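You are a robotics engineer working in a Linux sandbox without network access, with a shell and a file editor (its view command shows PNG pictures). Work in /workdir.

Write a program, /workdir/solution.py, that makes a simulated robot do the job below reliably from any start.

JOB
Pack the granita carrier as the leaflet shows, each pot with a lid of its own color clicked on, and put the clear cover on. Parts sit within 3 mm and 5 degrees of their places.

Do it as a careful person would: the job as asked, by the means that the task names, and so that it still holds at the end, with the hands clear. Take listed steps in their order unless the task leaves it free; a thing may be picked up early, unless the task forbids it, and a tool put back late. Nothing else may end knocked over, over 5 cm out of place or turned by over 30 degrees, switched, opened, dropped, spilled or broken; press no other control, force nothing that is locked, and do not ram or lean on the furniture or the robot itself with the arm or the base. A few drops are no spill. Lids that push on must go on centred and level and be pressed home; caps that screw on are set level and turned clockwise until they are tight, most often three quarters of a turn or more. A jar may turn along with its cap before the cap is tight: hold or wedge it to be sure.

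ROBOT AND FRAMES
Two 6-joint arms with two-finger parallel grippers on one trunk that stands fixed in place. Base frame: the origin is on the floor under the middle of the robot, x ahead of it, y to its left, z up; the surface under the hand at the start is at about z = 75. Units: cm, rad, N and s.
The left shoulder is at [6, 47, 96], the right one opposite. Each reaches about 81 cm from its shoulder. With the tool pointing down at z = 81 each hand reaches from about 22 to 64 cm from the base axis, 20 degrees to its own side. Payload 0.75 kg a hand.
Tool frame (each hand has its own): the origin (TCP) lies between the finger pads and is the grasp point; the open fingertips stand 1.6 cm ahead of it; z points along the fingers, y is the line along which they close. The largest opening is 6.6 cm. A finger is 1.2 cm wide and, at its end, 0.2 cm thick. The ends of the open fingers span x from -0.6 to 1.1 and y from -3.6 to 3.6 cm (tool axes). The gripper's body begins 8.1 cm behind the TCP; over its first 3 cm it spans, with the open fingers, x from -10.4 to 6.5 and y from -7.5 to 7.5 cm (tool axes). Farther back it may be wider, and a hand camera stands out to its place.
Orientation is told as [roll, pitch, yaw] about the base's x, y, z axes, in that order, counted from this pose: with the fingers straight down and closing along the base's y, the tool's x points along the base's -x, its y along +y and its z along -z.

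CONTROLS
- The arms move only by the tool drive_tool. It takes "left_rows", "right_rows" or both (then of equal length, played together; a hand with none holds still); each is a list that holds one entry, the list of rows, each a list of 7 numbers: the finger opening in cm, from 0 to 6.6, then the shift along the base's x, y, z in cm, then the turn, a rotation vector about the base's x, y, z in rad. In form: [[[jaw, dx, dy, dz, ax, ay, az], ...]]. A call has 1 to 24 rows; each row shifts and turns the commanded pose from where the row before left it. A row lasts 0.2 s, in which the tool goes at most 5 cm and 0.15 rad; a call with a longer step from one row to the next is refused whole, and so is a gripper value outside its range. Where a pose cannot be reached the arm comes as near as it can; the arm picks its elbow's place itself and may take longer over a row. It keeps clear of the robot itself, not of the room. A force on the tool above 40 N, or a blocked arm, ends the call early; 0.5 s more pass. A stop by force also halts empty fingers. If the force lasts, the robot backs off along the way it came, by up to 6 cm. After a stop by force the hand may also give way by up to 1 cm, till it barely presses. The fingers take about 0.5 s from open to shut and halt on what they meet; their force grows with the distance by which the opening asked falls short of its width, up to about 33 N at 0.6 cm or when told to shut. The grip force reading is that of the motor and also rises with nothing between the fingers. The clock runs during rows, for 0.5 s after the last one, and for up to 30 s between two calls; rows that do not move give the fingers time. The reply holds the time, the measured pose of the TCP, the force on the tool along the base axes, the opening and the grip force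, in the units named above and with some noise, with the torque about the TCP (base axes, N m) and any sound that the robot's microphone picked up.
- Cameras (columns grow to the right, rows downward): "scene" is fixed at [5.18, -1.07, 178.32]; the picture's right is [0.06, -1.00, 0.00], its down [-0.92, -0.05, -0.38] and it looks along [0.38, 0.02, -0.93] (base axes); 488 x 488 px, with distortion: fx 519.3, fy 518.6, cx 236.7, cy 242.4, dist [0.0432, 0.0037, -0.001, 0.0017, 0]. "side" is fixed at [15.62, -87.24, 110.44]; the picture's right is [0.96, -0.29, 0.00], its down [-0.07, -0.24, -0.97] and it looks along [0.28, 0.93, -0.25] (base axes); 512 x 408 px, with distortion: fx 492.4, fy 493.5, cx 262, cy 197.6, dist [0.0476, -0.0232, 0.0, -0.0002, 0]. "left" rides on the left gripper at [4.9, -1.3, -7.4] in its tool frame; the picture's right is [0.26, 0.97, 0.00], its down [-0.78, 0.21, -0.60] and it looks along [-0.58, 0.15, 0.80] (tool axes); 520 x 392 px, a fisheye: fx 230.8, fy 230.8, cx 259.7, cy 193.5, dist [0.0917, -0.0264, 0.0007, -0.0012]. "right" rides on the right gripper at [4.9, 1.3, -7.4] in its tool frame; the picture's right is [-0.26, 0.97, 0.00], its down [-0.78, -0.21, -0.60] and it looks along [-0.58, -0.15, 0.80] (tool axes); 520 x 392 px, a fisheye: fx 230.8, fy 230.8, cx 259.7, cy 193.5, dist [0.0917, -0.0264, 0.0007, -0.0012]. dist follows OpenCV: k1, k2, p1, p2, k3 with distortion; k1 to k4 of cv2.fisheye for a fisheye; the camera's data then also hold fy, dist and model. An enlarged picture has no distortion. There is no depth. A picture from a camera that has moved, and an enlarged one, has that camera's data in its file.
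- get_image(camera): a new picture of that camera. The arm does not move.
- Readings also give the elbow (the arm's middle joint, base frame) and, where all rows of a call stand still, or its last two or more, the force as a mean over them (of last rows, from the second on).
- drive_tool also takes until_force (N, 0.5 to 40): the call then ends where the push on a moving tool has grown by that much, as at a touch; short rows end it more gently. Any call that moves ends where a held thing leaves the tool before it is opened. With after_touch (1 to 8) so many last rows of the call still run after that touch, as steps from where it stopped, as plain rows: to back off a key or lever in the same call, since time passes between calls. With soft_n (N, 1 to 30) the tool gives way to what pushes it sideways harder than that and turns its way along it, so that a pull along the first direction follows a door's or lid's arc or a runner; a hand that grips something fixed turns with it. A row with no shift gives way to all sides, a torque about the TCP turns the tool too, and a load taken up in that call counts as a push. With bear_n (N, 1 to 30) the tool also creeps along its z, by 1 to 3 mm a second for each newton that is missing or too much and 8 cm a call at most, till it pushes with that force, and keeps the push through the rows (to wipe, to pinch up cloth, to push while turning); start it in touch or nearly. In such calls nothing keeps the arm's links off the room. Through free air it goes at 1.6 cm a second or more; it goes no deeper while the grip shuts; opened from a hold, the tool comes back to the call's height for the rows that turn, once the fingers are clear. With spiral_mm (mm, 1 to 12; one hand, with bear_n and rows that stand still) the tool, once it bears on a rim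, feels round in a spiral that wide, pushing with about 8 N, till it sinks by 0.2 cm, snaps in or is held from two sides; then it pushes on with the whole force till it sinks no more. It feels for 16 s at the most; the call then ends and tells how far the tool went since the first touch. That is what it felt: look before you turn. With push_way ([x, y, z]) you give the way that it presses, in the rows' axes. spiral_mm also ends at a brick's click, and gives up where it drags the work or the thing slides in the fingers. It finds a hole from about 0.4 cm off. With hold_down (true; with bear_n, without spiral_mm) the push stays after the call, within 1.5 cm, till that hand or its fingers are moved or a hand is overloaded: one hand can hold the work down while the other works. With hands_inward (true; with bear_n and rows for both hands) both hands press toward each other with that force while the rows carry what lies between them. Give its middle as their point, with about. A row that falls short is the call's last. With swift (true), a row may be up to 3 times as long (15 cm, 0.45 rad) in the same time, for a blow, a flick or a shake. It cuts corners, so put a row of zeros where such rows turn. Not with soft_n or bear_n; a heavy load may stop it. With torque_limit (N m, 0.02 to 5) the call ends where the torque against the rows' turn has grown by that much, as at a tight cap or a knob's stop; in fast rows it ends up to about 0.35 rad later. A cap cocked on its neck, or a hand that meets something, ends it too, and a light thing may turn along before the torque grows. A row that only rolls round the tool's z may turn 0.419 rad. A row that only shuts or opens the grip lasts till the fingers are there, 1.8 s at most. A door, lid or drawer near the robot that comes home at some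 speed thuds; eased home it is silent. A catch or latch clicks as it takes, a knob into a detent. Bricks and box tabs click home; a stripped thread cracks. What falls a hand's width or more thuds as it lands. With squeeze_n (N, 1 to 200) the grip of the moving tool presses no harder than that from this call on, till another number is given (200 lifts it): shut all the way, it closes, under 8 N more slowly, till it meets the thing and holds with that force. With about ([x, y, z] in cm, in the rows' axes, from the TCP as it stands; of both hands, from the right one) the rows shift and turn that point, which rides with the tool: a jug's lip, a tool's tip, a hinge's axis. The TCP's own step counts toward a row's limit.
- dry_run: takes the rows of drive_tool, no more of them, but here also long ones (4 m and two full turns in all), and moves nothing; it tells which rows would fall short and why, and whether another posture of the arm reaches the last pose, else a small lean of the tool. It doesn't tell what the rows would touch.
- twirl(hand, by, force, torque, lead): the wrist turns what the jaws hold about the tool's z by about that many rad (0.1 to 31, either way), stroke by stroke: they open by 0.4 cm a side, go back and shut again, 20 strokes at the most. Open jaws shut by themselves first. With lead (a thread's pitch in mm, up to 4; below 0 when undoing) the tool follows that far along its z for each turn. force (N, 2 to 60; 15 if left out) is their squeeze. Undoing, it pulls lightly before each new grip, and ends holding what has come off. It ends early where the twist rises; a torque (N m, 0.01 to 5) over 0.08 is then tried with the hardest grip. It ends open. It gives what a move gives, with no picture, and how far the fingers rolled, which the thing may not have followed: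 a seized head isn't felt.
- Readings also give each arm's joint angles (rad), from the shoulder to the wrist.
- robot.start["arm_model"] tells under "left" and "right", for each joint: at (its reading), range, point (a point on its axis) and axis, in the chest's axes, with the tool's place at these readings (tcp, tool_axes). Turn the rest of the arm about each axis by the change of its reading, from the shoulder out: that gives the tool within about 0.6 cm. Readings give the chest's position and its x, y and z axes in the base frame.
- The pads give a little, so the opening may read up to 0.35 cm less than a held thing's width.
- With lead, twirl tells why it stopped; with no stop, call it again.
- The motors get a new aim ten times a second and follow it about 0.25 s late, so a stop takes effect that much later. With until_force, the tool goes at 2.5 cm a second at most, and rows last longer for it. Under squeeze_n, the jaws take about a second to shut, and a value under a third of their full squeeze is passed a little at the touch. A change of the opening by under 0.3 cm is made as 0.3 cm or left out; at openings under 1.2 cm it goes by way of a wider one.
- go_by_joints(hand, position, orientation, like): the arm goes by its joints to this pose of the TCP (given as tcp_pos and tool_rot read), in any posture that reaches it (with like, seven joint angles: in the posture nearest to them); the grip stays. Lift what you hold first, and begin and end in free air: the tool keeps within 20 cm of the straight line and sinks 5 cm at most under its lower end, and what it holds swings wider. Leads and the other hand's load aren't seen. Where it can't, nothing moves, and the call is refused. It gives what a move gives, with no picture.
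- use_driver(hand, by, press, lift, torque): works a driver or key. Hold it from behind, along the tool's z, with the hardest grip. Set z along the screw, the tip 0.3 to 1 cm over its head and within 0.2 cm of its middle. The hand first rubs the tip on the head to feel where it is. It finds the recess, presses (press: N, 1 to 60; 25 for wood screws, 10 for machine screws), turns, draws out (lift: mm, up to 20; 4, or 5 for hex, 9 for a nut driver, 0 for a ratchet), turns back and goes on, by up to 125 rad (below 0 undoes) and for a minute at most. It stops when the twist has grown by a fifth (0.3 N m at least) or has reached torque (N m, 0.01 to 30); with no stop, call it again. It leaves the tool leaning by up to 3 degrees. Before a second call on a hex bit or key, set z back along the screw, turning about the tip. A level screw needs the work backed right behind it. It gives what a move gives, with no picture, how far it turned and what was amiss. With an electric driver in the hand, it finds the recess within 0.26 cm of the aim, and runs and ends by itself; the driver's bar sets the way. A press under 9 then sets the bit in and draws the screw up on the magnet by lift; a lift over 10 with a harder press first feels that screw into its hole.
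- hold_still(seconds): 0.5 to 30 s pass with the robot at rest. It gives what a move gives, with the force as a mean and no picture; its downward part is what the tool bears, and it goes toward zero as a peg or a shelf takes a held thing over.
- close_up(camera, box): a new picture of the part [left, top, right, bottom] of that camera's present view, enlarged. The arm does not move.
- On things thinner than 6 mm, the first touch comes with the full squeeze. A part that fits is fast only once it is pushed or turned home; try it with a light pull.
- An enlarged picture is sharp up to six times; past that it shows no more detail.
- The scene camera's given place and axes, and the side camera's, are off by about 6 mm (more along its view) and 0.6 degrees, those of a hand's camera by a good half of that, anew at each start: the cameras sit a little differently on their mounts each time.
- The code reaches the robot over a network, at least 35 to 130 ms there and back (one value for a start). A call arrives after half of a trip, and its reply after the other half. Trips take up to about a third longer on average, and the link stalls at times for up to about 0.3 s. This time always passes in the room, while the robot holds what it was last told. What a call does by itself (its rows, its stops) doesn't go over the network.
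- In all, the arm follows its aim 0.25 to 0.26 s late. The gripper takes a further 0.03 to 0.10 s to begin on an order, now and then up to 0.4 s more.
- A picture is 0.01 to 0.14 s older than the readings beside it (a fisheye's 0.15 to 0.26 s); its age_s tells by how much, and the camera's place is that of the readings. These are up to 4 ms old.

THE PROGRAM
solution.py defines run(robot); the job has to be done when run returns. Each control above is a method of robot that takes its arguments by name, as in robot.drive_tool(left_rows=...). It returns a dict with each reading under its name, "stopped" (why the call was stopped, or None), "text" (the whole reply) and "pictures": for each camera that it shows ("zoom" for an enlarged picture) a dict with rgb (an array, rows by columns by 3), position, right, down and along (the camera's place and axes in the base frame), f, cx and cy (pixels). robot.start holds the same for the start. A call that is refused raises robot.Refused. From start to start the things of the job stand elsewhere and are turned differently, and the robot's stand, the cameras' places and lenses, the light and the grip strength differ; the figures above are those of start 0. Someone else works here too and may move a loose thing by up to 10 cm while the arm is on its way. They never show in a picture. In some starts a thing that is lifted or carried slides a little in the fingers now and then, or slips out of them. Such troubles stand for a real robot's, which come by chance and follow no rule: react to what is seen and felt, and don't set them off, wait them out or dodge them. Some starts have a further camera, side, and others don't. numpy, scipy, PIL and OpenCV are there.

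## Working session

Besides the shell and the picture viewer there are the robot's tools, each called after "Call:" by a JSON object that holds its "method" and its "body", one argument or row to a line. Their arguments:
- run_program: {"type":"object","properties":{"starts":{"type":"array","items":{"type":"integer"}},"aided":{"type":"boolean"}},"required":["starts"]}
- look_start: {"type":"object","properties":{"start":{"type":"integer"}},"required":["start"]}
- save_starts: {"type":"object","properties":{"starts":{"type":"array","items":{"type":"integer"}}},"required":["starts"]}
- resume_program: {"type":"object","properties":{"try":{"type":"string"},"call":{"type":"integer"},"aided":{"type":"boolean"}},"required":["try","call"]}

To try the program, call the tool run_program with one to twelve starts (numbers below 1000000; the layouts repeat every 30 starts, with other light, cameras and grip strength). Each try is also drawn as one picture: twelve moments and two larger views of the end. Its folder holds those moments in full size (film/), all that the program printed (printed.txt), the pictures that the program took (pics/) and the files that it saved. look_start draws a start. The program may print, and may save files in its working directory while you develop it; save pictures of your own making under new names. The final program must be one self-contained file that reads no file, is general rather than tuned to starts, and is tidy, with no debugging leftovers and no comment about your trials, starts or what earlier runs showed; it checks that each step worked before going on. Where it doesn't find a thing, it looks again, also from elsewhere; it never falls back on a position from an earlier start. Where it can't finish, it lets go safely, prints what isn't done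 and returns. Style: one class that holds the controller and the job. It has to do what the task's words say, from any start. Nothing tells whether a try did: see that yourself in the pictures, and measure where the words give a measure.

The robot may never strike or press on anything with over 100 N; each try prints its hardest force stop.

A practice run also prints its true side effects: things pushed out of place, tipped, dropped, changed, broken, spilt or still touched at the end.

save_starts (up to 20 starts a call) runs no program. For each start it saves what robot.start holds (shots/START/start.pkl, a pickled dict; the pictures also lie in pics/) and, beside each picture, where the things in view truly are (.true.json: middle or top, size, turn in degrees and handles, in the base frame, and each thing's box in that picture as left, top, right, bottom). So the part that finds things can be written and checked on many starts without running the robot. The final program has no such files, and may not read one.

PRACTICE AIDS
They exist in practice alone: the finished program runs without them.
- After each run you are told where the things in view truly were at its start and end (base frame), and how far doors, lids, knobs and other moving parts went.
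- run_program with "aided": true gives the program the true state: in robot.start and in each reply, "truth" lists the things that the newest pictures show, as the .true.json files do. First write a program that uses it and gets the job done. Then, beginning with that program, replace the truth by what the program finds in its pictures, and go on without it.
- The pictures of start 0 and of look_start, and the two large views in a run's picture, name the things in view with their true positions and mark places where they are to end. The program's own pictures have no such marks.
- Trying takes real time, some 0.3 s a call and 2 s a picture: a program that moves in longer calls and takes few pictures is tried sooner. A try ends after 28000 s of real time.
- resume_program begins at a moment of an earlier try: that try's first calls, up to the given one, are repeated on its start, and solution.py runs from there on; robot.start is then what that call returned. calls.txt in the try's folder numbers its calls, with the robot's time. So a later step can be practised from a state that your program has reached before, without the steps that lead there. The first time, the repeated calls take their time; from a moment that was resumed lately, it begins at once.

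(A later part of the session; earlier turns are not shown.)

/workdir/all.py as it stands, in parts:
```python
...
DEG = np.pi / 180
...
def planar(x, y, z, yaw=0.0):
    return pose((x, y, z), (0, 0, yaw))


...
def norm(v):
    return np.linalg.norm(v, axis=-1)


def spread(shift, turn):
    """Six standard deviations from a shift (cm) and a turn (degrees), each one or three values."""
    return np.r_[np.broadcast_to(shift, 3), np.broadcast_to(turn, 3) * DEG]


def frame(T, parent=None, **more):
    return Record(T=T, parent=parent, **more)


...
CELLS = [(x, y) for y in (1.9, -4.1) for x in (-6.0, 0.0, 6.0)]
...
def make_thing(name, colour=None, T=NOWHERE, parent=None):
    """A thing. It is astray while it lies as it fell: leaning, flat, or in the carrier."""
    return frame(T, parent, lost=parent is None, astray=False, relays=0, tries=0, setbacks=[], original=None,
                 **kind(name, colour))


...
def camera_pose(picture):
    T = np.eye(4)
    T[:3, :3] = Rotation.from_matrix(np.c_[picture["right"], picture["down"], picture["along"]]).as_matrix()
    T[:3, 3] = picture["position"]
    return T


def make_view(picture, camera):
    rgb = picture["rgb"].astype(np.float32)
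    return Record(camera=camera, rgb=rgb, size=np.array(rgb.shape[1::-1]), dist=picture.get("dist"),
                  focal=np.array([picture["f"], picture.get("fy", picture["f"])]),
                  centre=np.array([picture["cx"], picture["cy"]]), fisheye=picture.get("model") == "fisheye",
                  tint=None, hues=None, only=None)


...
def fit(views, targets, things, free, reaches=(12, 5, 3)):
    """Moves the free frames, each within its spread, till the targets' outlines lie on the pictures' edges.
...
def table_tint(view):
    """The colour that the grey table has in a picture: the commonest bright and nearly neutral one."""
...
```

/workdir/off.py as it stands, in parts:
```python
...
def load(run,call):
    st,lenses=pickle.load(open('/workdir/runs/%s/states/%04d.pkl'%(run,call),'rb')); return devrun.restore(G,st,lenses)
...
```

Call:
{"method": "run_program", "body": {
  "starts": [180,192,193,194,195,196,197,198,199,200,201,202]
}}

```text
start 180: the program ran to its end; ended at 1552 s after 1013 calls; force stops 0; side effects: none; picture: runs/063_start180/film.png
truly, at the start (base frame, cm): carrier base middle [52.5, -5.1, 77.1], turned -99.0 degrees; long divider middle [38.1, -2.7, 77.8], turned -92.0 degrees; short divider middle [33.5, 4.1, 77.8], turned -92.0 degrees; freezer pack middle [40.1, -21.9, 78.1], turned -3.0 degrees; short divider middle [33.1, -9.1, 77.8], turned -92.0 degrees; freezer pack middle [55.3, -22.1, 78.1], turned -1.0 degrees; spoon packet middle [28.3, -17.0, 77.8], turned -97.0 degrees; granita pot middle [49.7, 24.2, 77.7], turned -93.0 degrees; granita pot middle [62.3, 16.7, 77.7], turned 164.0 degrees; granita pot middle [53.9, 38.8, 77.7], turned -65.0 degrees; granita pot middle [52.1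, 17.1, 77.7], turned -83.0 degrees; granita pot middle [56.8, 26.6, 77.7], turned 162.0 degrees; granita pot middle [70.5, 21.2, 77.7], turned 48.0 degrees; carrier cover middle [44.7, -34.5, 79.3], turned -2.0 degrees; pot lid middle [42.4, 39.1, 75.8], turned -5.0 degrees; pot lid middle [30.5, 17.9, 75.8], turned -89.0 degrees
truly, at the end (base frame, cm): carrier base middle [52.5, -5.2, 77.1], turned -99.0 degrees; long divider middle [51.4, -5.0, 77.6], turned -99.0 degrees; short divider middle [50.9, -8.0, 77.6], turned 171.0 degrees; freezer pack middle [49.8, -15.2, 79.1], turned -9.0 degrees; short divider middle [51.9, -2.1, 77.6], turned -10.0 degrees; freezer pack middle [53.1, 5.0, 79.1], turned 172.0 degrees; spoon packet middle [58.4, -6.1, 78.8], turned 81.0 degrees; granita pot middle [48.4, -4.5, 78.7], turned -71.0 degrees; granita pot middle [54.2, -5.6, 78.7], turned 116.0 degrees; granita pot middle [49.5, 1.4, 78.7], turned -94.0 degrees; granita pot middle [53.5, -11.5, 78.7], turned -42.0 degrees; granita pot middle [55.3, 0.4, 78.7], turned -17.0 degrees; granita pot middle [47.6, -10.4, 78.7], turned -20.0 degrees; carrier cover middle [52.6, -5.1, 82.5], turned -99.0 degrees; pot lid middle [48.4, -4.5, 81.7], turned 28.0 degrees; pot lid middle [54.2, -5.6, 81.7], turned -109.0 degrees

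start 192: the program ran to its end; ended at 1520 s after 1018 calls; force stops 0; side effects: none; picture: runs/063_start192/film.png
truly, at the start (base frame, cm): carrier base middle [56.5, -3.8, 77.1], turned -86.0 degrees; long divider middle [37.6, -5.4, 77.8], turned -90.0 degrees; short divider middle [32.8, 1.2, 77.8], turned -90.0 degrees; freezer pack middle [48.8, -21.9, 78.1], turned -155.0 degrees; short divider middle [32.7, -12.0, 77.8], turned -90.0 degrees; freezer pack middle [66.2, -22.1, 78.1], turned -24.0 degrees; spoon packet middle [34.7, -36.7, 77.8], turned 109.0 degrees; granita pot middle [53.3, 25.2, 77.7], turned -113.0 degrees; granita pot middle [65.2, 14.7, 77.7], turned 24.0 degrees; granita pot middle [66.6, 39.5, 77.7], turned -120.0 degrees; granita pot middle [56.5, 15.6, 77.7], turned -99.0 degrees; granita pot middle [57.7, 35.9, 77.7], turned -110.0 degrees; granita pot middle [73.9, 27.6, 77.7], turned -169.0 degrees; carrier cover middle [51.7, -36.1, 79.3], turned 0.0 degrees; pot lid middle [49.6, 34.9, 75.8], turned -73.0 degrees; pot lid middle [34.9, 14.5, 75.8], turned -95.0 degrees
truly, at the end (base frame, cm): carrier base middle [56.6, -3.8, 77.1], turned -86.0 degrees; long divider middle [55.5, -3.9, 77.6], turned -86.0 degrees; short divider middle [55.7, -6.8, 77.6], turned -176.0 degrees; freezer pack middle [56.3, -14.0, 79.1], turned -177.0 degrees; short divider middle [55.4, -0.8, 77.6], turned -176.0 degrees; freezer pack middle [55.0, 6.3, 79.1], turned -176.0 degrees; spoon packet middle [62.7, -3.5, 78.8], turned -86.0 degrees; granita pot middle [58.1, 2.4, 78.7], turned -120.0 degrees; granita pot middle [52.9, -10.0, 78.7], turned 47.0 degrees; granita pot middle [52.2, 2.0, 78.7],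 turned -165.0 degrees; granita pot middle [59.0, -9.7, 78.7], turned -56.0 degrees; granita pot middle [52.5, -4.0, 78.7], turned -86.0 degrees; granita pot middle [58.5, -3.7, 78.7], turned 153.0 degrees; carrier cover middle [56.7, -3.7, 82.5], turned 94.0 degrees; pot lid middle [52.5, -4.0, 81.7], turned -40.0 degrees; pot lid middle [52.9, -10.0, 81.7], turned -102.0 degrees

start 193: the program ran to its end; ended at 1767 s after 1093 calls; force stops 0; side effects: none; picture: runs/063_start193/film.png
truly, at the start (base frame, cm): carrier base middle [51.3, -3.9, 77.1], turned -94.0 degrees; long divider middle [36.7, -2.2, 77.8], turned -90.0 degrees; short divider middle [31.8, 4.4, 77.8], turned -90.0 degrees; freezer pack middle [36.0, -25.8, 78.1], turned 62.0 degrees; short divider middle [31.9, -8.8, 77.8], turned -90.0 degrees; freezer pack middle [59.9, -24.5, 78.1], turned 175.0 degrees; spoon packet middle [33.5, -40.6, 77.8], turned -82.0 degrees; granita pot middle [50.7, 26.9, 77.7], turned 87.0 degrees; granita pot middle [60.1, 28.8, 77.7], turned 127.0 degrees; granita pot middle [63.3, 38.9, 77.7], turned 11.0 degrees; granita pot middle [53.2, 15.4, 77.7], turned -79.0 degrees; granita pot middle [54.1, 39.8, 77.7], turned -118.0 degrees; granita pot middle [61.0, 16.4, 77.7], turned 57.0 degrees; carrier cover middle [55.4, -37.1, 79.3], turned 3.0 degrees; pot lid middle [39.2, 37.6, 75.8], turned 30.0 degrees; pot lid middle [31.8, 17.2, 75.8], turned 82.0 degrees
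truly, at the end (base frame, cm): carrier base middle [55.6, -8.8, 77.1], turned -94.0 degrees; long divider middle [54.5, -8.7, 77.6], turned -94.0 degrees; short divider middle [54.3, -11.7, 77.6], turned 176.0 degrees; freezer pack middle [54.0, -18.8, 79.1], turned -4.0 degrees; short divider middle [54.7, -5.7, 77.6], turned 176.0 degrees; freezer pack middle [55.2, 1.5, 79.1], turned 176.0 degrees; spoon packet middle [61.6, -9.2, 78.8], turned -94.0 degrees; granita pot middle [57.9, -3.0, 78.7], turned 93.0 degrees; granita pot middle [51.1, -14.5, 78.7], turned 103.0 degrees; granita pot middle [57.1, -14.9, 78.7], turned -13.0 degrees; granita pot middle [51.9, -2.4, 78.7], turned -112.0 degrees; granita pot middle [51.6, -8.4, 78.7], turned 121.0 degrees; granita pot middle [57.5, -8.9, 78.7], turned 22.0 degrees; carrier cover middle [55.7, -8.7, 82.5], turned 86.0 degrees; pot lid middle [51.6, -8.4, 81.7], turned -121.0 degrees; pot lid middle [51.1, -14.5, 81.7], turned -21.0 degrees

start 194: the program ran to its end; ended at 1445 s after 954 calls; force stops 0; side effects: none; picture: runs/063_start194/film.png
truly, at the start (base frame, cm): carrier base middle [51.0, -3.0, 77.1], turned -90.0 degrees; long divider middle [36.7, -6.3, 77.8], turned -90.0 degrees; short divider middle [31.9, 0.3, 77.8], turned -90.0 degrees; freezer pack middle [27.4, -20.9, 78.1], turned 91.0 degrees; short divider middle [31.9, -12.9, 77.8], turned -90.0 degrees; freezer pack middle [55.0, -19.1, 78.1], turned 180.0 degrees; spoon packet middle [28.7, -35.7, 77.8], turned 59.0 degrees; granita pot middle [48.5, 21.5, 77.7], turned -94.0 degrees; granita pot middle [58.2, 15.5, 77.7], turned -107.0 degrees; granita pot middle [71.4, 21.5, 77.7], turned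 -35.0 degrees; granita pot middle [49.7, 14.2, 77.7], turned -111.0 degrees; granita pot middle [54.8, 37.6, 77.7], turned -100.0 degrees; granita pot middle [51.7, 28.8, 77.7], turned -68.0 degrees; carrier cover middle [48.6, -31.9, 79.3], turned 3.0 degrees; pot lid middle [67.8, 31.2, 75.8], turned -159.0 degrees; pot lid middle [36.9, 11.9, 75.8], turned -106.0 degrees
truly, at the end (base frame, cm): carrier base middle [51.0, -3.0, 77.1], turned -90.0 degrees; long divider middle [49.9, -3.0, 77.6], turned -90.0 degrees; short divider middle [49.9, -6.0, 77.6], turned 180.0 degrees; freezer pack middle [50.1, 7.1, 79.1], turned -180.0 degrees; short divider middle [49.9, 0.0, 77.6], turned 0.0 degrees; freezer pack middle [50.0, -13.2, 79.1], turned -179.0 degrees; spoon packet middle [57.1, -3.0, 78.8], turned -90.0 degrees; granita pot middle [53.0, 3.1, 78.7], turned 176.0 degrees; granita pot middle [46.9, -9.0, 78.7], turned -86.0 degrees; granita pot middle [47.0, 3.0, 78.7], turned -22.0 degrees; granita pot middle [52.9, -8.9, 78.7], turned -148.0 degrees; granita pot middle [46.9, -3.0, 78.7], turned -90.0 degrees; granita pot middle [52.9, -3.1, 78.7], turned -139.0 degrees; carrier cover middle [51.1, -2.9, 82.5], turned 90.0 degrees; pot lid middle [46.9, -3.0, 81.7], turned 152.0 degrees; pot lid middle [46.9, -9.0, 81.7], turned -34.0 degrees

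start 195: the program ran to its end; ended at 1689 s after 1090 calls; force stops 0; side effects: none; picture: runs/063_start195/film.png
truly, at the start (base frame, cm): carrier base middle [53.9, -5.4, 77.1], turned -94.0 degrees; long divider middle [37.3, -4.7, 77.8], turned -99.0 degrees; short divider middle [33.7, 2.6, 77.8], turned -99.0 degrees; freezer pack middle [43.1, -23.0, 78.1], turned -3.0 degrees; short divider middle [31.5, -10.5, 77.8], turned -99.0 degrees; freezer pack middle [58.4, -22.1, 78.1], turned 3.0 degrees; spoon packet middle [29.6, -32.0, 77.8], turned -109.0 degrees; granita pot middle [70.4, 31.5, 77.7], turned -17.0 degrees; granita pot middle [60.5, 18.4, 77.7], turned -172.0 degrees; granita pot middle [60.9, 32.2, 77.7], turned -141.0 degrees; granita pot middle [53.2, 12.1, 77.7], turned -84.0 degrees; granita pot middle [40.6, 24.0, 77.7], turned -50.0 degrees; granita pot middle [58.0, 25.0, 77.7], turned -90.0 degrees; carrier cover middle [48.0, -36.5, 79.3], turned 168.0 degrees; pot lid middle [39.1, 40.2, 75.8], turned 0.0 degrees; pot lid middle [32.6, 18.5, 75.8], turned 10.0 degrees
truly, at the end (base frame, cm): carrier base middle [53.9, -5.5, 77.1], turned -94.0 degrees; long divider middle [52.8, -5.4, 77.6], turned -95.0 degrees; short divider middle [52.5, -8.4, 77.6], turned 176.0 degrees; freezer pack middle [53.7, 4.7, 79.1], turned -4.0 degrees; short divider middle [53.1, -2.3, 77.6], turned -4.0 degrees; freezer pack middle [52.1, -15.5, 79.1], turned -5.0 degrees; spoon packet middle [59.9, -5.8, 78.8], turned 86.0 degrees; granita pot middle [49.8, -5.1, 78.7], turned -63.0 degrees; granita pot middle [49.3, -11.2, 78.7], turned -176.0 degrees; granita pot middle [50.3, 1.0, 78.7], turned -61.0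 degrees; granita pot middle [55.3, -11.6, 78.7], turned -60.0 degrees; granita pot middle [56.3, 0.3, 78.7], turned -57.0 degrees; granita pot middle [55.8, -5.7, 78.7], turned -145.0 degrees; carrier cover middle [53.9, -5.5, 82.5], turned 85.0 degrees; pot lid middle [49.8, -5.1, 81.7], turned 45.0 degrees; pot lid middle [55.8, -5.7, 81.7], turned 15.0 degrees

start 196: the program ran to its end; ended at 1690 s after 1091 calls; force stops 0; side effects: none; picture: runs/063_start196/film.png
truly, at the start (base frame, cm): carrier base middle [57.9, -8.9, 77.1], turned -89.0 degrees; long divider middle [42.9, -8.5, 77.8], turned -91.0 degrees; short divider middle [38.2, -1.8, 77.8], turned -91.0 degrees; freezer pack middle [37.9, -26.7, 78.1], turned -25.0 degrees; short divider middle [37.9, -15.0, 77.8], turned -91.0 degrees; freezer pack middle [62.2, -28.2, 78.1], turned 4.0 degrees; spoon packet middle [35.3, -38.3, 77.8], turned -97.0 degrees; granita pot middle [54.5, 21.9, 77.7], turned 117.0 degrees; granita pot middle [60.9, 9.6, 77.7], turned -136.0 degrees; granita pot middle [70.2, 31.9, 77.7], turned -36.0 degrees; granita pot middle [69.3, 19.7, 77.7], turned -179.0 degrees; granita pot middle [59.9, 30.1, 77.7], turned -102.0 degrees; granita pot middle [52.9, 8.9, 77.7], turned -75.0 degrees; carrier cover middle [51.8, -41.6, 79.3], turned -4.0 degrees; pot lid middle [51.8, 34.6, 75.8], turned -67.0 degrees; pot lid middle [37.7, 11.6, 75.8], turned -94.0 degrees
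truly, at the end (base frame, cm): carrier base middle [57.9, -8.9, 77.1], turned -89.0 degrees; long divider middle [56.9, -8.9, 77.6], turned -89.0 degrees; short divider middle [56.9, -11.9, 77.6], turned -179.0 degrees; freezer pack middle [56.8, 1.4, 79.1], turned 1.0 degrees; short divider middle [56.8, -5.9, 77.6], turned -179.0 degrees; freezer pack middle [57.3, -19.1, 79.1], turned 1.0 degrees; spoon packet middle [64.0, -8.8, 78.8], turned -89.0 degrees; granita pot middle [59.7, -2.9, 78.7], turned 106.0 degrees; granita pot middle [59.9, -8.8, 78.7], turned 96.0 degrees; granita pot middle [60.0, -14.7, 78.7], turned 117.0 degrees; granita pot middle [53.7, -2.9, 78.7], turned 102.0 degrees; granita pot middle [53.9, -9.0, 78.7], turned -50.0 degrees; granita pot middle [54.1, -15.0, 78.7], turned 146.0 degrees; carrier cover middle [58.1, -8.8, 82.5], turned 91.0 degrees; pot lid middle [59.7, -2.9, 81.7], turned -68.0 degrees; pot lid middle [54.1, -15.0, 81.7], turned -84.0 degrees

start 197: the program ran to its end; ended at 1371 s after 928 calls; force stops 0; side effects: none; picture: runs/063_start197/film.png
truly, at the start (base frame, cm): carrier base middle [51.9, -0.6, 77.1], turned -94.0 degrees; long divider middle [36.3, -8.7, 77.8], turned -90.0 degrees; short divider middle [31.6, -2.1, 77.8], turned -90.0 degrees; freezer pack middle [27.3, -21.6, 78.1], turned -91.0 degrees; short divider middle [31.5, -15.3, 77.8], turned -90.0 degrees; freezer pack middle [68.0, -22.5, 78.1], turned 19.0 degrees; spoon packet middle [32.8, -38.3, 77.8], turned 126.0 degrees; granita pot middle [48.4, 24.9, 77.7], turned -38.0 degrees; granita pot middle [59.6, 17.7, 77.7], turned -93.0 degrees; granita pot middle [59.9, 37.6, 77.7], turned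 -144.0 degrees; granita pot middle [45.5, 17.0, 77.7], turned -90.0 degrees; granita pot middle [49.1, 37.3, 77.7], turned -30.0 degrees; granita pot middle [75.5, 32.2, 77.7], turned 7.0 degrees; carrier cover middle [53.4, -36.5, 79.3], turned -4.0 degrees; pot lid middle [62.8, 25.7, 75.8], turned 0.0 degrees; pot lid middle [33.3, 15.5, 75.8], turned -147.0 degrees
truly, at the end (base frame, cm): carrier base middle [51.9, -0.6, 77.1], turned -94.0 degrees; long divider middle [50.8, -0.5, 77.6], turned -94.0 degrees; short divider middle [50.6, -3.4, 77.6], turned 176.0 degrees; freezer pack middle [50.2, -10.6, 79.1], turned 176.0 degrees; short divider middle [51.0, 2.6, 77.6], turned -4.0 degrees; freezer pack middle [51.6, 9.6, 79.1], turned 176.0 degrees; spoon packet middle [57.9, -1.1, 78.8], turned -94.0 degrees; granita pot middle [54.3, 5.4, 78.7], turned -40.0 degrees; granita pot middle [53.8, -0.6, 78.7], turned -66.0 degrees; granita pot middle [53.3, -6.6, 78.7], turned -117.0 degrees; granita pot middle [48.3, 5.6, 78.7], turned -174.0 degrees; granita pot middle [47.8, -0.3, 78.7], turned -114.0 degrees; granita pot middle [47.4, -6.3, 78.7], turned -37.0 degrees; carrier cover middle [52.0, -0.5, 82.5], turned 86.0 degrees; pot lid middle [54.3, 5.4, 81.7], turned -23.0 degrees; pot lid middle [53.8, -0.6, 81.7], turned -69.0 degrees

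start 198: the program ran to its end; ended at 1457 s after 941 calls; force stops 0; side effects: none; picture: runs/063_start198/film.png
truly, at the start (base frame, cm): carrier base middle [49.2, -5.8, 77.1], turned 89.0 degrees; long divider middle [37.2, -1.2, 77.8], turned -88.0 degrees; short divider middle [32.2, 5.2, 77.8], turned -88.0 degrees; freezer pack middle [39.9, -21.3, 78.1], turned -2.0 degrees; short divider middle [32.7, -8.0, 77.8], turned -88.0 degrees; freezer pack middle [54.4, -22.0, 78.1], turned 3.0 degrees; spoon packet middle [28.4, -39.3, 77.8], turned -89.0 degrees; granita pot middle [49.5, 25.0, 77.7], turned -90.0 degrees; granita pot middle [61.6, 15.2, 77.7], turned -92.0 degrees; granita pot middle [57.0, 39.7, 77.7], turned 172.0 degrees; granita pot middle [52.5, 14.4, 77.7], turned -62.0 degrees; granita pot middle [47.2, 40.4, 77.7], turned 55.0 degrees; granita pot middle [62.7, 23.0, 77.7], turned -101.0 degrees; carrier cover middle [47.9, -35.6, 79.3], turned 8.0 degrees; pot lid middle [74.9, 24.7, 75.8], turned 166.0 degrees; pot lid middle [39.1, 34.4, 75.8], turned 100.0 degrees
truly, at the end (base frame, cm): carrier base middle [49.2, -5.8, 77.1], turned 89.0 degrees; long divider middle [50.3, -5.8, 77.6], turned -91.0 degrees; short divider middle [50.3, -8.8, 77.6], turned 179.0 degrees; freezer pack middle [50.5, 4.4, 79.1], turned -1.0 degrees; short divider middle [50.4, -2.8, 77.6], turned 179.0 degrees; freezer pack middle [50.1, -16.1, 79.1], turned -1.0 degrees; spoon packet middle [43.3, -5.7, 78.8], turned -91.0 degrees; granita pot middle [47.3, -11.8, 78.7], turned -21.0 degrees; granita pot middle [53.4, 0.1, 78.7], turned -172.0 degrees; granita pot middle [47.5, 0.1, 78.7], turned 114.0 degrees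; granita pot middle [53.2, -11.9, 78.7], turned -55.0 degrees; granita pot middle [53.2, -5.9, 78.7], turned 94.0 degrees; granita pot middle [47.3, -5.8, 78.7], turned -51.0 degrees; carrier cover middle [49.3, -5.8, 82.5], turned 89.0 degrees; pot lid middle [53.2, -5.9, 81.7], turned 135.0 degrees; pot lid middle [53.4, 0.1, 81.7], turned 130.0 degrees

start 199: the program ran to its end; ended at 1430 s after 939 calls; force stops 0; side effects: none; picture: runs/063_start199/film.png
truly, at the start (base frame, cm): carrier base middle [53.8, -1.8, 77.1], turned -82.0 degrees; long divider middle [35.6, -3.0, 77.8], turned -91.0 degrees; short divider middle [30.9, 3.7, 77.8], turned -91.0 degrees; freezer pack middle [52.4, -18.4, 78.1], turned -177.0 degrees; short divider middle [30.8, -9.5, 77.8], turned -91.0 degrees; freezer pack middle [54.7, -24.5, 78.1], turned 0.0 degrees; spoon packet middle [30.6, -35.4, 77.8], turned 112.0 degrees; granita pot middle [59.4, 23.6, 77.7], turned 124.0 degrees; granita pot middle [58.5, 16.4, 77.7], turned -92.0 degrees; granita pot middle [56.4, 34.7, 77.7], turned -87.0 degrees; granita pot middle [49.5, 16.5, 77.7], turned -90.0 degrees; granita pot middle [40.7, 25.1, 77.7], turned -76.0 degrees; granita pot middle [67.5, 23.9, 77.7], turned -101.0 degrees; carrier cover middle [49.2, -36.4, 79.3], turned -3.0 degrees; pot lid middle [63.9, 39.6, 75.8], turned -8.0 degrees; pot lid middle [49.5, 24.1, 75.8], turned 35.0 degrees
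truly, at the end (base frame, cm): carrier base middle [53.8, -1.8, 77.1], turned -82.0 degrees; long divider middle [52.7, -1.9, 77.6], turned -82.0 degrees; short divider middle [53.1, -4.9, 77.6], turned -172.0 degrees; freezer pack middle [54.1, -12.0, 79.1], turned -173.0 degrees; short divider middle [52.3, 1.1, 77.6], turned -172.0 degrees; freezer pack middle [51.4, 8.1, 79.1], turned -172.0 degrees; spoon packet middle [59.7, -0.8, 78.8], turned 98.0 degrees; granita pot middle [49.8, -2.4, 78.7], turned 143.0 degrees; granita pot middle [50.6, -8.4, 78.7], turned -45.0 degrees; granita pot middle [56.4, -7.6, 78.7], turned -28.0 degrees; granita pot middle [49.0, 3.6, 78.7], turned -152.0 degrees; granita pot middle [54.8, 4.5, 78.7], turned -108.0 degrees; granita pot middle [55.6, -1.5, 78.7], turned -134.0 degrees; carrier cover middle [53.9, -1.6, 82.5], turned 98.0 degrees; pot lid middle [49.8, -2.4, 81.7], turned -10.0 degrees; pot lid middle [50.6, -8.4, 81.7], turned 112.0 degrees

start 200: the program ran to its end; ended at 1323 s after 916 calls; force stops 0; side effects: none; picture: runs/063_start200/film.png
truly, at the start (base frame, cm): carrier base middle [51.0, 2.0, 77.1], turned -90.0 degrees; long divider middle [34.3, 2.7, 77.8], turned -82.0 degrees; short divider middle [28.6, 8.6, 77.8], turned -82.0 degrees; freezer pack middle [41.1, -15.5, 78.1], turned -22.0 degrees; short divider middle [30.5, -4.5, 77.8], turned -82.0 degrees; freezer pack middle [54.4, -13.6, 78.1], turned -4.0 degrees; spoon packet middle [31.2, -19.8, 77.8], turned -81.0 degrees; granita pot middle [53.4, 28.0, 77.7], turned -91.0 degrees; granita pot middle [62.0, 22.9, 77.7], turned 52.0 degrees; granita pot middle [68.3, 43.6, 77.7], turned 116.0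 degrees; granita pot middle [51.1, 20.2, 77.7], turned -73.0 degrees; granita pot middle [66.2, 33.5, 77.7], turned -16.0 degrees; granita pot middle [57.7, 38.2, 77.7], turned -146.0 degrees; carrier cover middle [50.0, -30.3, 79.3], turned -5.0 degrees; pot lid middle [48.6, 37.6, 75.8], turned -174.0 degrees; pot lid middle [32.7, 21.9, 75.8], turned -82.0 degrees
truly, at the end (base frame, cm): carrier base middle [51.1, 2.0, 77.1], turned -90.0 degrees; long divider middle [50.0, 2.0, 77.6], turned -90.0 degrees; short divider middle [49.9, -1.0, 77.6], turned -180.0 degrees; freezer pack middle [50.0, 12.1, 79.1], turned -180.0 degrees; short divider middle [50.0, 5.0, 77.6], turned 0.0 degrees; freezer pack middle [50.1, -8.1, 79.1], turned 1.0 degrees; spoon packet middle [57.1, 2.1, 78.8], turned -90.0 degrees; granita pot middle [47.0, 2.0, 78.7], turned -79.0 degrees; granita pot middle [47.0, -3.9, 78.7], turned 47.0 degrees; granita pot middle [52.9, -3.9, 78.7], turned 97.0 degrees; granita pot middle [46.9, 8.1, 78.7], turned -140.0 degrees; granita pot middle [52.9, 8.1, 78.7], turned -96.0 degrees; granita pot middle [53.0, 2.1, 78.7], turned -138.0 degrees; carrier cover middle [51.2, 2.0, 82.5], turned 90.0 degrees; pot lid middle [52.9, 8.1, 81.7], turned -173.0 degrees; pot lid middle [47.0, -3.9, 81.7], turned -22.0 degrees

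start 201: the program ran to its end; ended at 1281 s after 878 calls; force stops 0; side effects: none; picture: runs/063_start201/film.png
truly, at the start (base frame, cm): carrier base middle [52.4, -0.5, 77.1], turned -90.0 degrees; long divider middle [32.6, -2.1, 77.8], turned -91.0 degrees; short divider middle [28.0, 4.6, 77.8], turned -91.0 degrees; freezer pack middle [33.5, -21.0, 78.1], turned 11.0 degrees; short divider middle [27.7, -8.5, 77.8], turned -91.0 degrees; freezer pack middle [50.5, -18.2, 78.1], turned 2.0 degrees; spoon packet middle [28.8, -39.7, 77.8], turned -72.0 degrees; granita pot middle [49.4, 25.3, 77.7], turned -40.0 degrees; granita pot middle [62.9, 17.7, 77.7], turned 93.0 degrees; granita pot middle [57.4, 40.5, 77.7], turned 95.0 degrees; granita pot middle [50.7, 16.8, 77.7], turned -89.0 degrees; granita pot middle [72.7, 36.1, 77.7], turned 122.0 degrees; granita pot middle [58.6, 28.9, 77.7], turned -8.0 degrees; carrier cover middle [47.5, -37.6, 79.3], turned -1.0 degrees; pot lid middle [49.2, 39.6, 75.8], turned -56.0 degrees; pot lid middle [32.0, 19.5, 75.8], turned -71.0 degrees
truly, at the end (base frame, cm): carrier base middle [52.4, -0.5, 77.1], turned -90.0 degrees; long divider middle [51.3, -0.5, 77.6], turned -90.0 degrees; short divider middle [51.3, -3.5, 77.6], turned 180.0 degrees; freezer pack middle [51.4, 9.6, 79.1], turned 180.0 degrees; short divider middle [51.3, 2.4, 77.6], turned 0.0 degrees; freezer pack middle [51.4, -10.7, 79.1], turned -1.0 degrees; spoon packet middle [58.5, -0.6, 78.8], turned -90.0 degrees; granita pot middle [54.4, 5.4, 78.7], turned -50.0 degrees; granita pot middle [48.2, -6.5, 78.7], turned 103.0 degrees; granita pot middle [54.2, -6.5, 78.7], turned 134.0 degrees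; granita pot middle [48.3, 5.4, 78.7], turned -108.0 degrees; granita pot middle [48.3, -0.5, 78.7], turned 93.0 degrees; granita pot middle [54.3, -0.6, 78.7], turned -57.0 degrees; carrier cover middle [52.5, -0.5, 82.5], turned -90.0 degrees; pot lid middle [54.4, 5.4, 81.7], turned -45.0 degrees; pot lid middle [48.2, -6.5, 81.7], turned 9.0 degrees

start 202: the program ran to its end; ended at 1296 s after 884 calls; force stops 0; side effects: none; picture: runs/063_start202/film.png
truly, at the start (base frame, cm): carrier base middle [50.2, -0.7, 77.1], turned -88.0 degrees; long divider middle [35.3, 2.8, 77.8], turned -78.0 degrees; short divider middle [29.2, 8.2, 77.8], turned -78.0 degrees; freezer pack middle [34.8, -19.2, 78.1], turned -174.0 degrees; short divider middle [32.0, -4.7, 77.8], turned -78.0 degrees; freezer pack middle [54.6, -19.0, 78.1], turned -18.0 degrees; spoon packet middle [31.3, -30.0, 77.8], turned -101.0 degrees; granita pot middle [49.8, 33.0, 77.7], turned 11.0 degrees; granita pot middle [57.0, 21.0, 77.7], turned -123.0 degrees; granita pot middle [76.8, 32.5, 77.7], turned -160.0 degrees; granita pot middle [48.2, 23.2, 77.7], turned -76.0 degrees; granita pot middle [60.9, 42.9, 77.7], turned -31.0 degrees; granita pot middle [58.7, 34.8, 77.7], turned -55.0 degrees; carrier cover middle [50.6, -32.5, 79.3], turned -176.0 degrees; pot lid middle [47.1, 43.6, 75.8], turned 180.0 degrees; pot lid middle [30.0, 22.0, 75.8], turned -83.0 degrees
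truly, at the end (base frame, cm): carrier base middle [50.2, -0.7, 77.1], turned -88.0 degrees; long divider middle [49.1, -0.7, 77.6], turned -87.0 degrees; short divider middle [49.3, -3.8, 77.6], turned -177.0 degrees; freezer pack middle [49.7, -10.9, 79.1], turned -178.0 degrees; short divider middle [48.9, 2.2, 77.6], turned 2.0 degrees; freezer pack middle [48.9, 9.4, 79.1], turned -178.0 degrees; spoon packet middle [56.3, -0.5, 78.8], turned -88.0 degrees; granita pot middle [51.8, 5.4, 78.7], turned 3.0 degrees; granita pot middle [46.3, -6.9, 78.7], turned -100.0 degrees; granita pot middle [45.8, 5.1, 78.7], turned 84.0 degrees; granita pot middle [52.3, -6.6, 78.7], turned -163.0 degrees; granita pot middle [46.2, -0.9, 78.7], turned -27.0 degrees; granita pot middle [52.1, -0.6, 78.7], turned -22.0 degrees; carrier cover middle [50.3, -0.7, 82.5], turned -88.0 degrees; pot lid middle [46.2, -0.9, 81.7], turned -167.0 degrees; pot lid middle [46.3, -6.9, 81.7], turned 11.0 degrees
```

```bash
cd /workdir; cat > t86.py <<'EOF'
import numpy as np
D={
180:"52.5 -5.2 -99|51.4 -5.0 -99|50.9 -8.0 171|51.9 -2.1 -10|49.8 -15.2 -9|53.1 5.0 172|58.4 -6.1 81|52.6 -5.1 -99|48.4 -4.5|54.2 -5.6|49.5 1.4|53.5 -11.5|55.3 0.4|47.6 -10.4",
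192:"56.6 -3.8 -86|55.5 -3.9 -86|55.7 -6.8 -176|55.4 -0.8 -176|56.3 -14.0 -177|55.0 6.3 -176|62.7 -3.5 -86|56.7 -3.7 94|58.1 2.4|52.9 -10.0|52.2 2.0|59.0 -9.7|52.5 -4.0|58.5 -3.7",
193:"55.6 -8.8 -94|54.5 -8.7 -94|54.3 -11.7 176|54.7 -5.7 176|54.0 -18.8 -4|55.2 1.5 176|61.6 -9.2 -94|55.7 -8.7 86|57.9 -3.0|51.1 -14.5|57.1 -14.9|51.9 -2.4|51.6 -8.4|57.5 -8.9",
194:"51.0 -3.0 -90|49.9 -3.0 -90|49.9 -6.0 180|49.9 0.0 0|50.1 7.1 -180|50.0 -13.2 -179|57.1 -3.0 -90|51.1 -2.9 90|53.0 3.1|46.9 -9.0|47.0 3.0|52.9 -8.9|46.9 -3.0|52.9 -3.1",
195:"53.9 -5.5 -94|52.8 -5.4 -95|52.5 -8.4 176|53.1 -2.3 -4|53.7 4.7 -4|52.1 -15.5 -5|59.9 -5.8 86|53.9 -5.5 85|49.8 -5.1|49.3 -11.2|50.3 1.0|55.3 -11.6|56.3 0.3|55.8 -5.7",
196:"57.9 -8.9 -89|56.9 -8.9 -89|56.9 -11.9 -179|56.8 -5.9 -179|56.8 1.4 1|57.3 -19.1 1|64.0 -8.8 -89|58.1 -8.8 91|59.7 -2.9|59.9 -8.8|60.0 -14.7|53.7 -2.9|53.9 -9.0|54.1 -15.0",
197:"51.9 -0.6 -94|50.8 -0.5 -94|50.6 -3.4 176|51.0 2.6 -4|50.2 -10.6 176|51.6 9.6 176|57.9 -1.1 -94|52.0 -0.5 86|54.3 5.4|53.8 -0.6|53.3 -6.6|48.3 5.6|47.8 -0.3|47.4 -6.3",
198:"49.2 -5.8 89|50.3 -5.8 -91|50.3 -8.8 179|50.4 -2.8 179|50.5 4.4 -1|50.1 -16.1 -1|43.3 -5.7 -91|49.3 -5.8 89|47.3 -11.8|53.4 0.1|47.5 0.1|53.2 -11.9|53.2 -5.9|47.3 -5.8",
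199:"53.8 -1.8 -82|52.7 -1.9 -82|53.1 -4.9 -172|52.3 1.1 -172|54.1 -12.0 -173|51.4 8.1 -172|59.7 -0.8 98|53.9 -1.6 98|49.8 -2.4|50.6 -8.4|56.4 -7.6|49.0 3.6|54.8 4.5|55.6 -1.5",
200:"51.1 2.0 -90|50.0 2.0 -90|49.9 -1.0 -180|50.0 5.0 0|50.0 12.1 -180|50.1 -8.1 1|57.1 2.1 -90|51.2 2.0 90|47.0 2.0|47.0 -3.9|52.9 -3.9|46.9 8.1|52.9 8.1|53.0 2.1",
201:"52.4 -0.5 -90|51.3 -0.5 -90|51.3 -3.5 180|51.3 2.4 0|51.4 9.6 180|51.4 -10.7 -1|58.5 -0.6 -90|52.5 -0.5 -90|54.4 5.4|48.2 -6.5|54.2 -6.5|48.3 5.4|48.3 -0.5|54.3 -0.6",
202:"50.2 -0.7 -88|49.1 -0.7 -87|49.3 -3.8 -177|48.9 2.2 2|49.7 -10.9 -178|48.9 9.4 -178|56.3 -0.5 -88|50.3 -0.7 -88|51.8 5.4|46.3 -6.9|45.8 5.1|52.3 -6.6|46.2 -0.9|52.1 -0.6"}
seats=[[(0,-1.1)]]+2*[[(3,-1.1),(-3,-1.1)]]+2*[[(10.2,-1.1),(-10.2,-1.1)]]+[[(0,6)],[(0,0)]]+6*[[(x,y) for x in(-6,0,6) for y in(1.9,-4.1)]]
for s,d in D.items():
    c,*r=[list(map(float,p.split())) for p in d.split('|')]; a=np.radians(c[2]); R=np.array([[np.cos(a),np.sin(a)],[-np.sin(a),np.cos(a)]])
    e=[10*min(np.linalg.norm(R@(np.array(p[:2])-c[:2])-q) for q in qs) for p,qs in zip(r,seats)]
    print(s,'worst mm %.1f'%max(e),'worst deg',max(abs((p[2]-c[2]+45)%90-45) for p in r[:7]))
EOF
python3 t86.py
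python3 - <<'EOF'
import glob,cv2,numpy as np,os
W=[]
for s in [180]+list(range(192,203)):
    d=f'/workdir/runs/063_start{s}'
    im=cv2.imread(d+'/film.png'); last=sorted(glob.glob(d+'/film/*'))
    zs=sorted(glob.glob(d+'/pics/*_zoom.png'),key=lambda f:int(os.path.basename(f).split('_')[0]))
    z=cv2.resize(cv2.imread(zs[-1]),(330,330)); cv2.putText(z,str(s),(4,20),0,.7,(255,0,255),2); W.append(z)
    n=len(glob.glob(d+'/pics/*_scene.png')); print(s,'scene pics',n,repr(open(d+'/printed.txt').read()[:80]))
cv2.imwrite('/workdir/pics/m.png',np.vstack([np.hstack(W[i:i+4]) for i in (0,4,8)]))
EOF
```

```text
180 worst mm 2.0 worst deg 1.0
192 worst mm 2.1 worst deg 1.0
193 worst mm 2.3 worst deg 0.0
194 worst mm 2.2 worst deg 1.0
195 worst mm 2.4 worst deg 1.0
196 worst mm 3.2 worst deg 0.0
197 worst mm 1.7 worst deg 0.0
198 worst mm 1.6 worst deg 0.0
199 worst mm 2.2 worst deg 1.0
200 worst mm 1.4 worst deg 1.0
201 worst mm 1.4 worst deg 1.0
202 worst mm 2.5 worst deg 1.0
180 scene pics 5 ''
192 scene pics 3 ''
193 scene pics 4 ''
194 scene pics 4 ''
195 scene pics 4 ''
196 scene pics 4 ''
197 scene pics 3 ''
198 scene pics 4 ''
199 scene pics 4 ''
200 scene pics 3 ''
201 scene pics 4 ''
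202 scene pics 3 ''
```

View /workdir/pics/m.png

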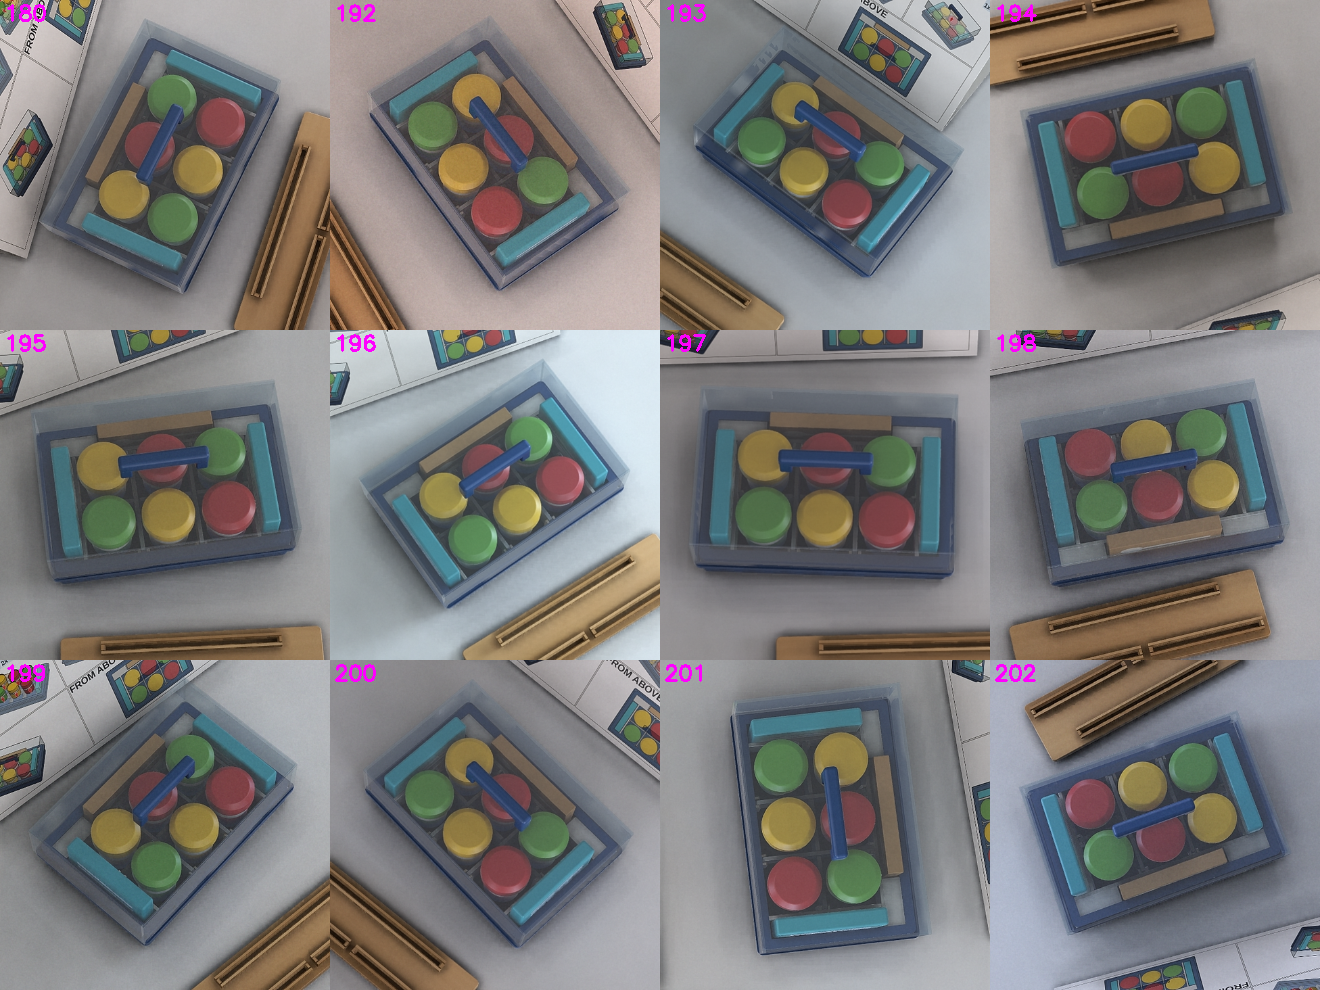

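```bash
cd /workdir; cat > t87.py <<'EOF'
from off import *
num=lambda f:int(os.path.basename(f).split('_')[0])
d='runs/063_start196'
zs=sorted(glob.glob(d+'/pics/*_zoom.json'),key=num); out=[]
for f in zs[-16:-4]:
    p=json.load(open(f))
    if p['position'][2]<150: continue
    p['rgb']=cv2.imread(f[:-4]+'png')[:,:,::-1].copy()
    cam=frame(camera_pose(p),None,name='scene',tint=None); v=make_view(p,cam)
    sp=json.load(open(d+'/pics/000_scene.json')); sp['rgb']=cv2.imread(d+'/pics/000_scene.png')[:,:,::-1].copy(); v.tint=table_tint(make_view(sp,cam))
    c=make_thing('carrier',None,planar(57.9,-8.9,75,-89*DEG)); packs=[make_thing('freezer pack',None,planar(s*10.2,-1.1,1,np.pi/2),c) for s in (1,-1)]
    th=[c,*packs,*[make_thing('pot','red',planar(*x,1),c) for x in CELLS]]
    r=fit([v],[c],th,[(cam,spread(0.7,0.7))],(30,20,10,5,3))
    r=fit([v],[c,*packs],th,[(cam,spread(0.1,0.1)),*[(k,spread([0.3,0.1,0.02],[1,0.2,0.4])) for k in packs]],(8,5,3))
    if r.share.min()>0.6: print(num(f),r.share,[(10*(k.T[:2,3]-(s*10.2,-1.1))).round(1) for s,k in zip((1,-1),packs)])
ims=[]
for s in [180]+list(range(192,203)):
    fs=sorted(glob.glob(f'runs/063_start{s}/pics/*.png'),key=num); line=[]
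    for i,f in enumerate(fs):
        if f.endswith('scene.png') and num(f)>80:
            g=[x for x in fs[:i] if 'left' in x or 'right' in x][-1]; line.append((num(f),num(f)-num(g)))
    print(s,line)
EOF
python3 t87.py
```

```text
923 [0.76 0.92 0.72] [array([0. , 1.5]), array([-1.4,  0.7])]
946 [0.77 0.92 0.92] [array([-0.1,  1.5]), array([-1.1,  0.6])]
992 [0.77 0.94 0.75] [array([-0. ,  1.5]), array([-0.8,  0.1])]
1063 [0.76 0.92 0.94] [array([-0.1,  1.5]), array([-0.9,  0.7])]
1113 [0.75 0.94 0.62] [array([-0.1,  1.5]), array([-1.1,  0.7])]
180 [(87, 6), (283, 13), (798, 5)]
192 [(89, 6)]
193 [(95, 14), (161, 5)]
194 [(87, 5), (443, 11)]
195 [(86, 5), (668, 4)]
196 [(85, 6), (372, 5)]
197 [(85, 5)]
198 [(86, 5), (437, 12)]
199 [(84, 5), (574, 4)]
200 [(88, 6)]
201 [(84, 5), (463, 4)]
202 [(87, 6)]
```

```bash
cd /workdir; python3 - <<'EOF'
import glob,os,cv2,numpy as np
num=lambda f:int(os.path.basename(f).split('_')[0]); rows=[]
for s,n in ((180,283),(194,443),(198,437),(193,95)):
    fs=sorted(glob.glob(f'runs/063_start{s}/pics/*.png'),key=num)
    hand=[f for f in fs if num(f)<n and ('left' in f or 'right' in f)][-1]; sc=[f for f in fs if f.endswith('scene.png')]
    prev=[f for f in sc if num(f)<n][-1]; cur=[f for f in sc if num(f)==n][0]; nxt=[f for f in fs if num(f)>n and ('left' in f or 'right' in f)][0]
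    r=[]
    for f in (prev,hand,cur,nxt):
        im=cv2.resize(cv2.imread(f),(360,330)); cv2.putText(im,f'{s} {os.path.basename(f)}',(4,18),0,.55,(255,0,255),2); r.append(im)
    rows.append(np.hstack(r))
cv2.imwrite('pics/m.png',np.vstack(rows))
EOF
cmp solution.py cand_v13.py && cmp solution.py runs/063_start202/solution.py && echo "solution.py is the tried file"; grep -c -E "open\(|pickle|self\.note\(|self\.show\(|self\.debug|truth" solution.py; grep -n "^class " solution.py
```

```text
solution.py is the tried file
0
962:class Failed(Exception):
966:class Packer:
```

View /workdir/pics/m.png

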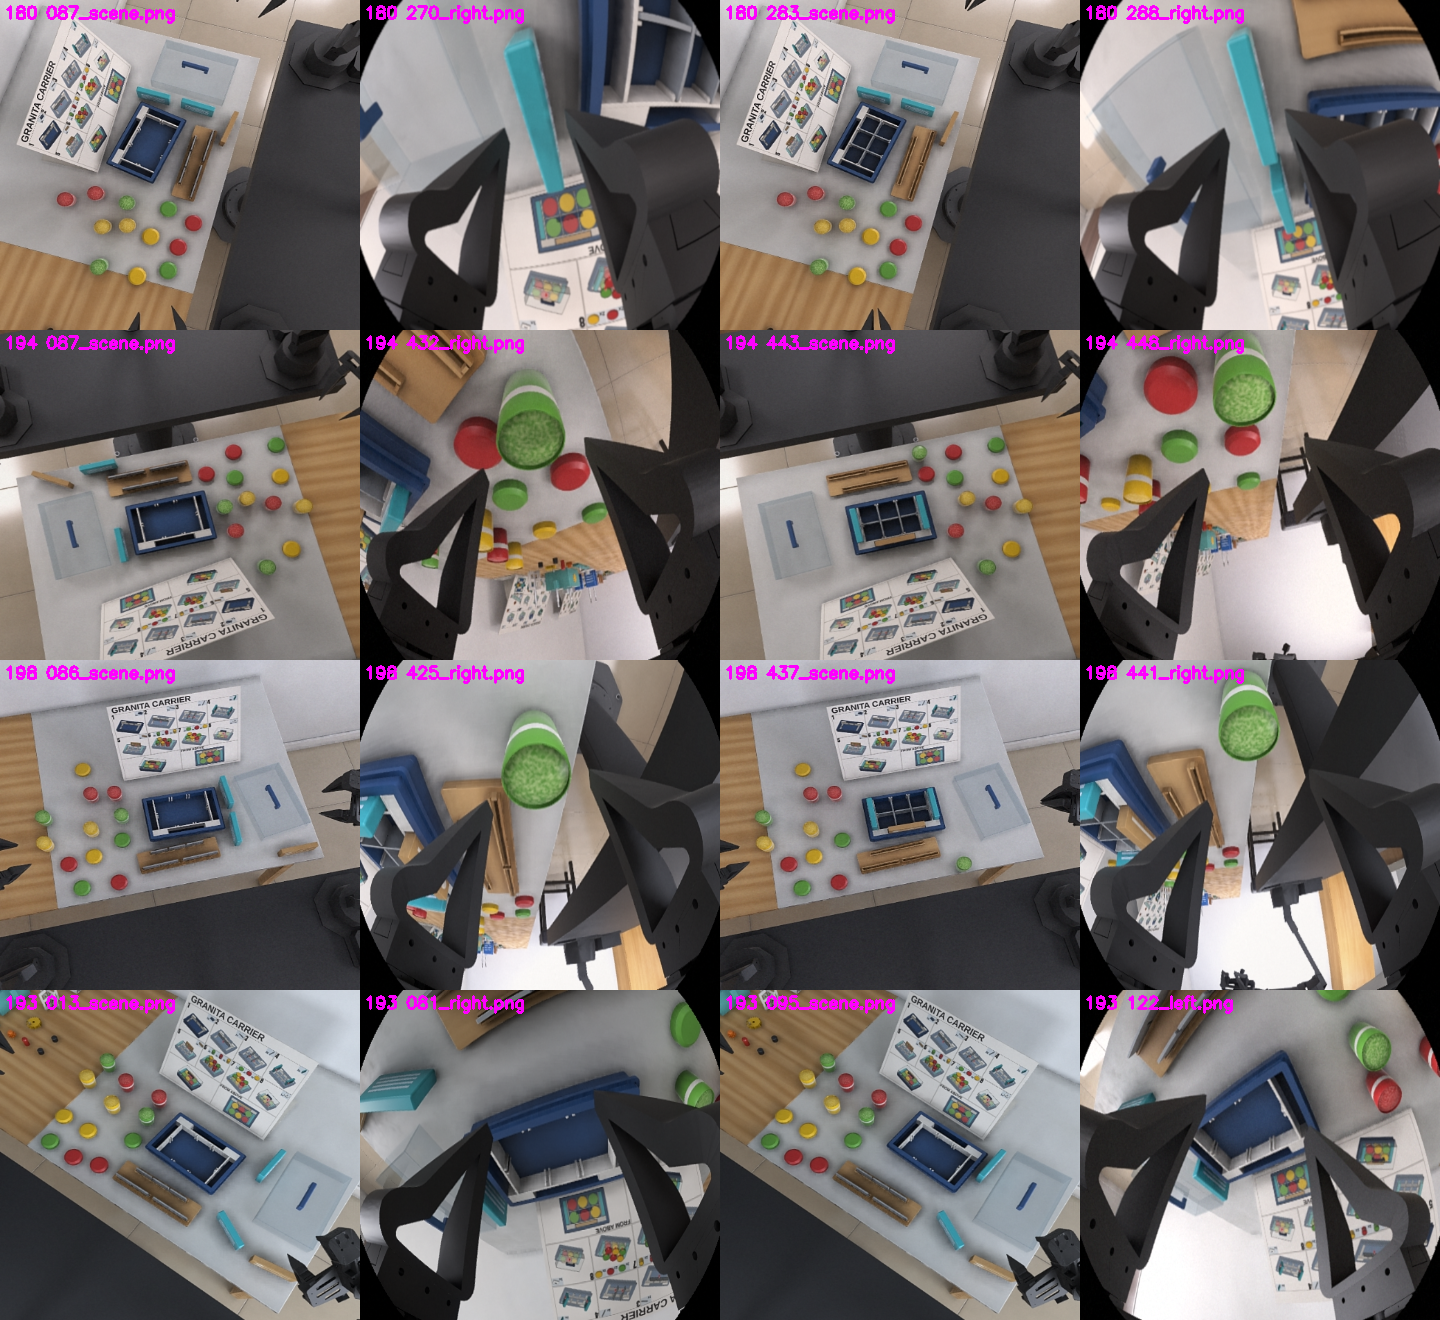

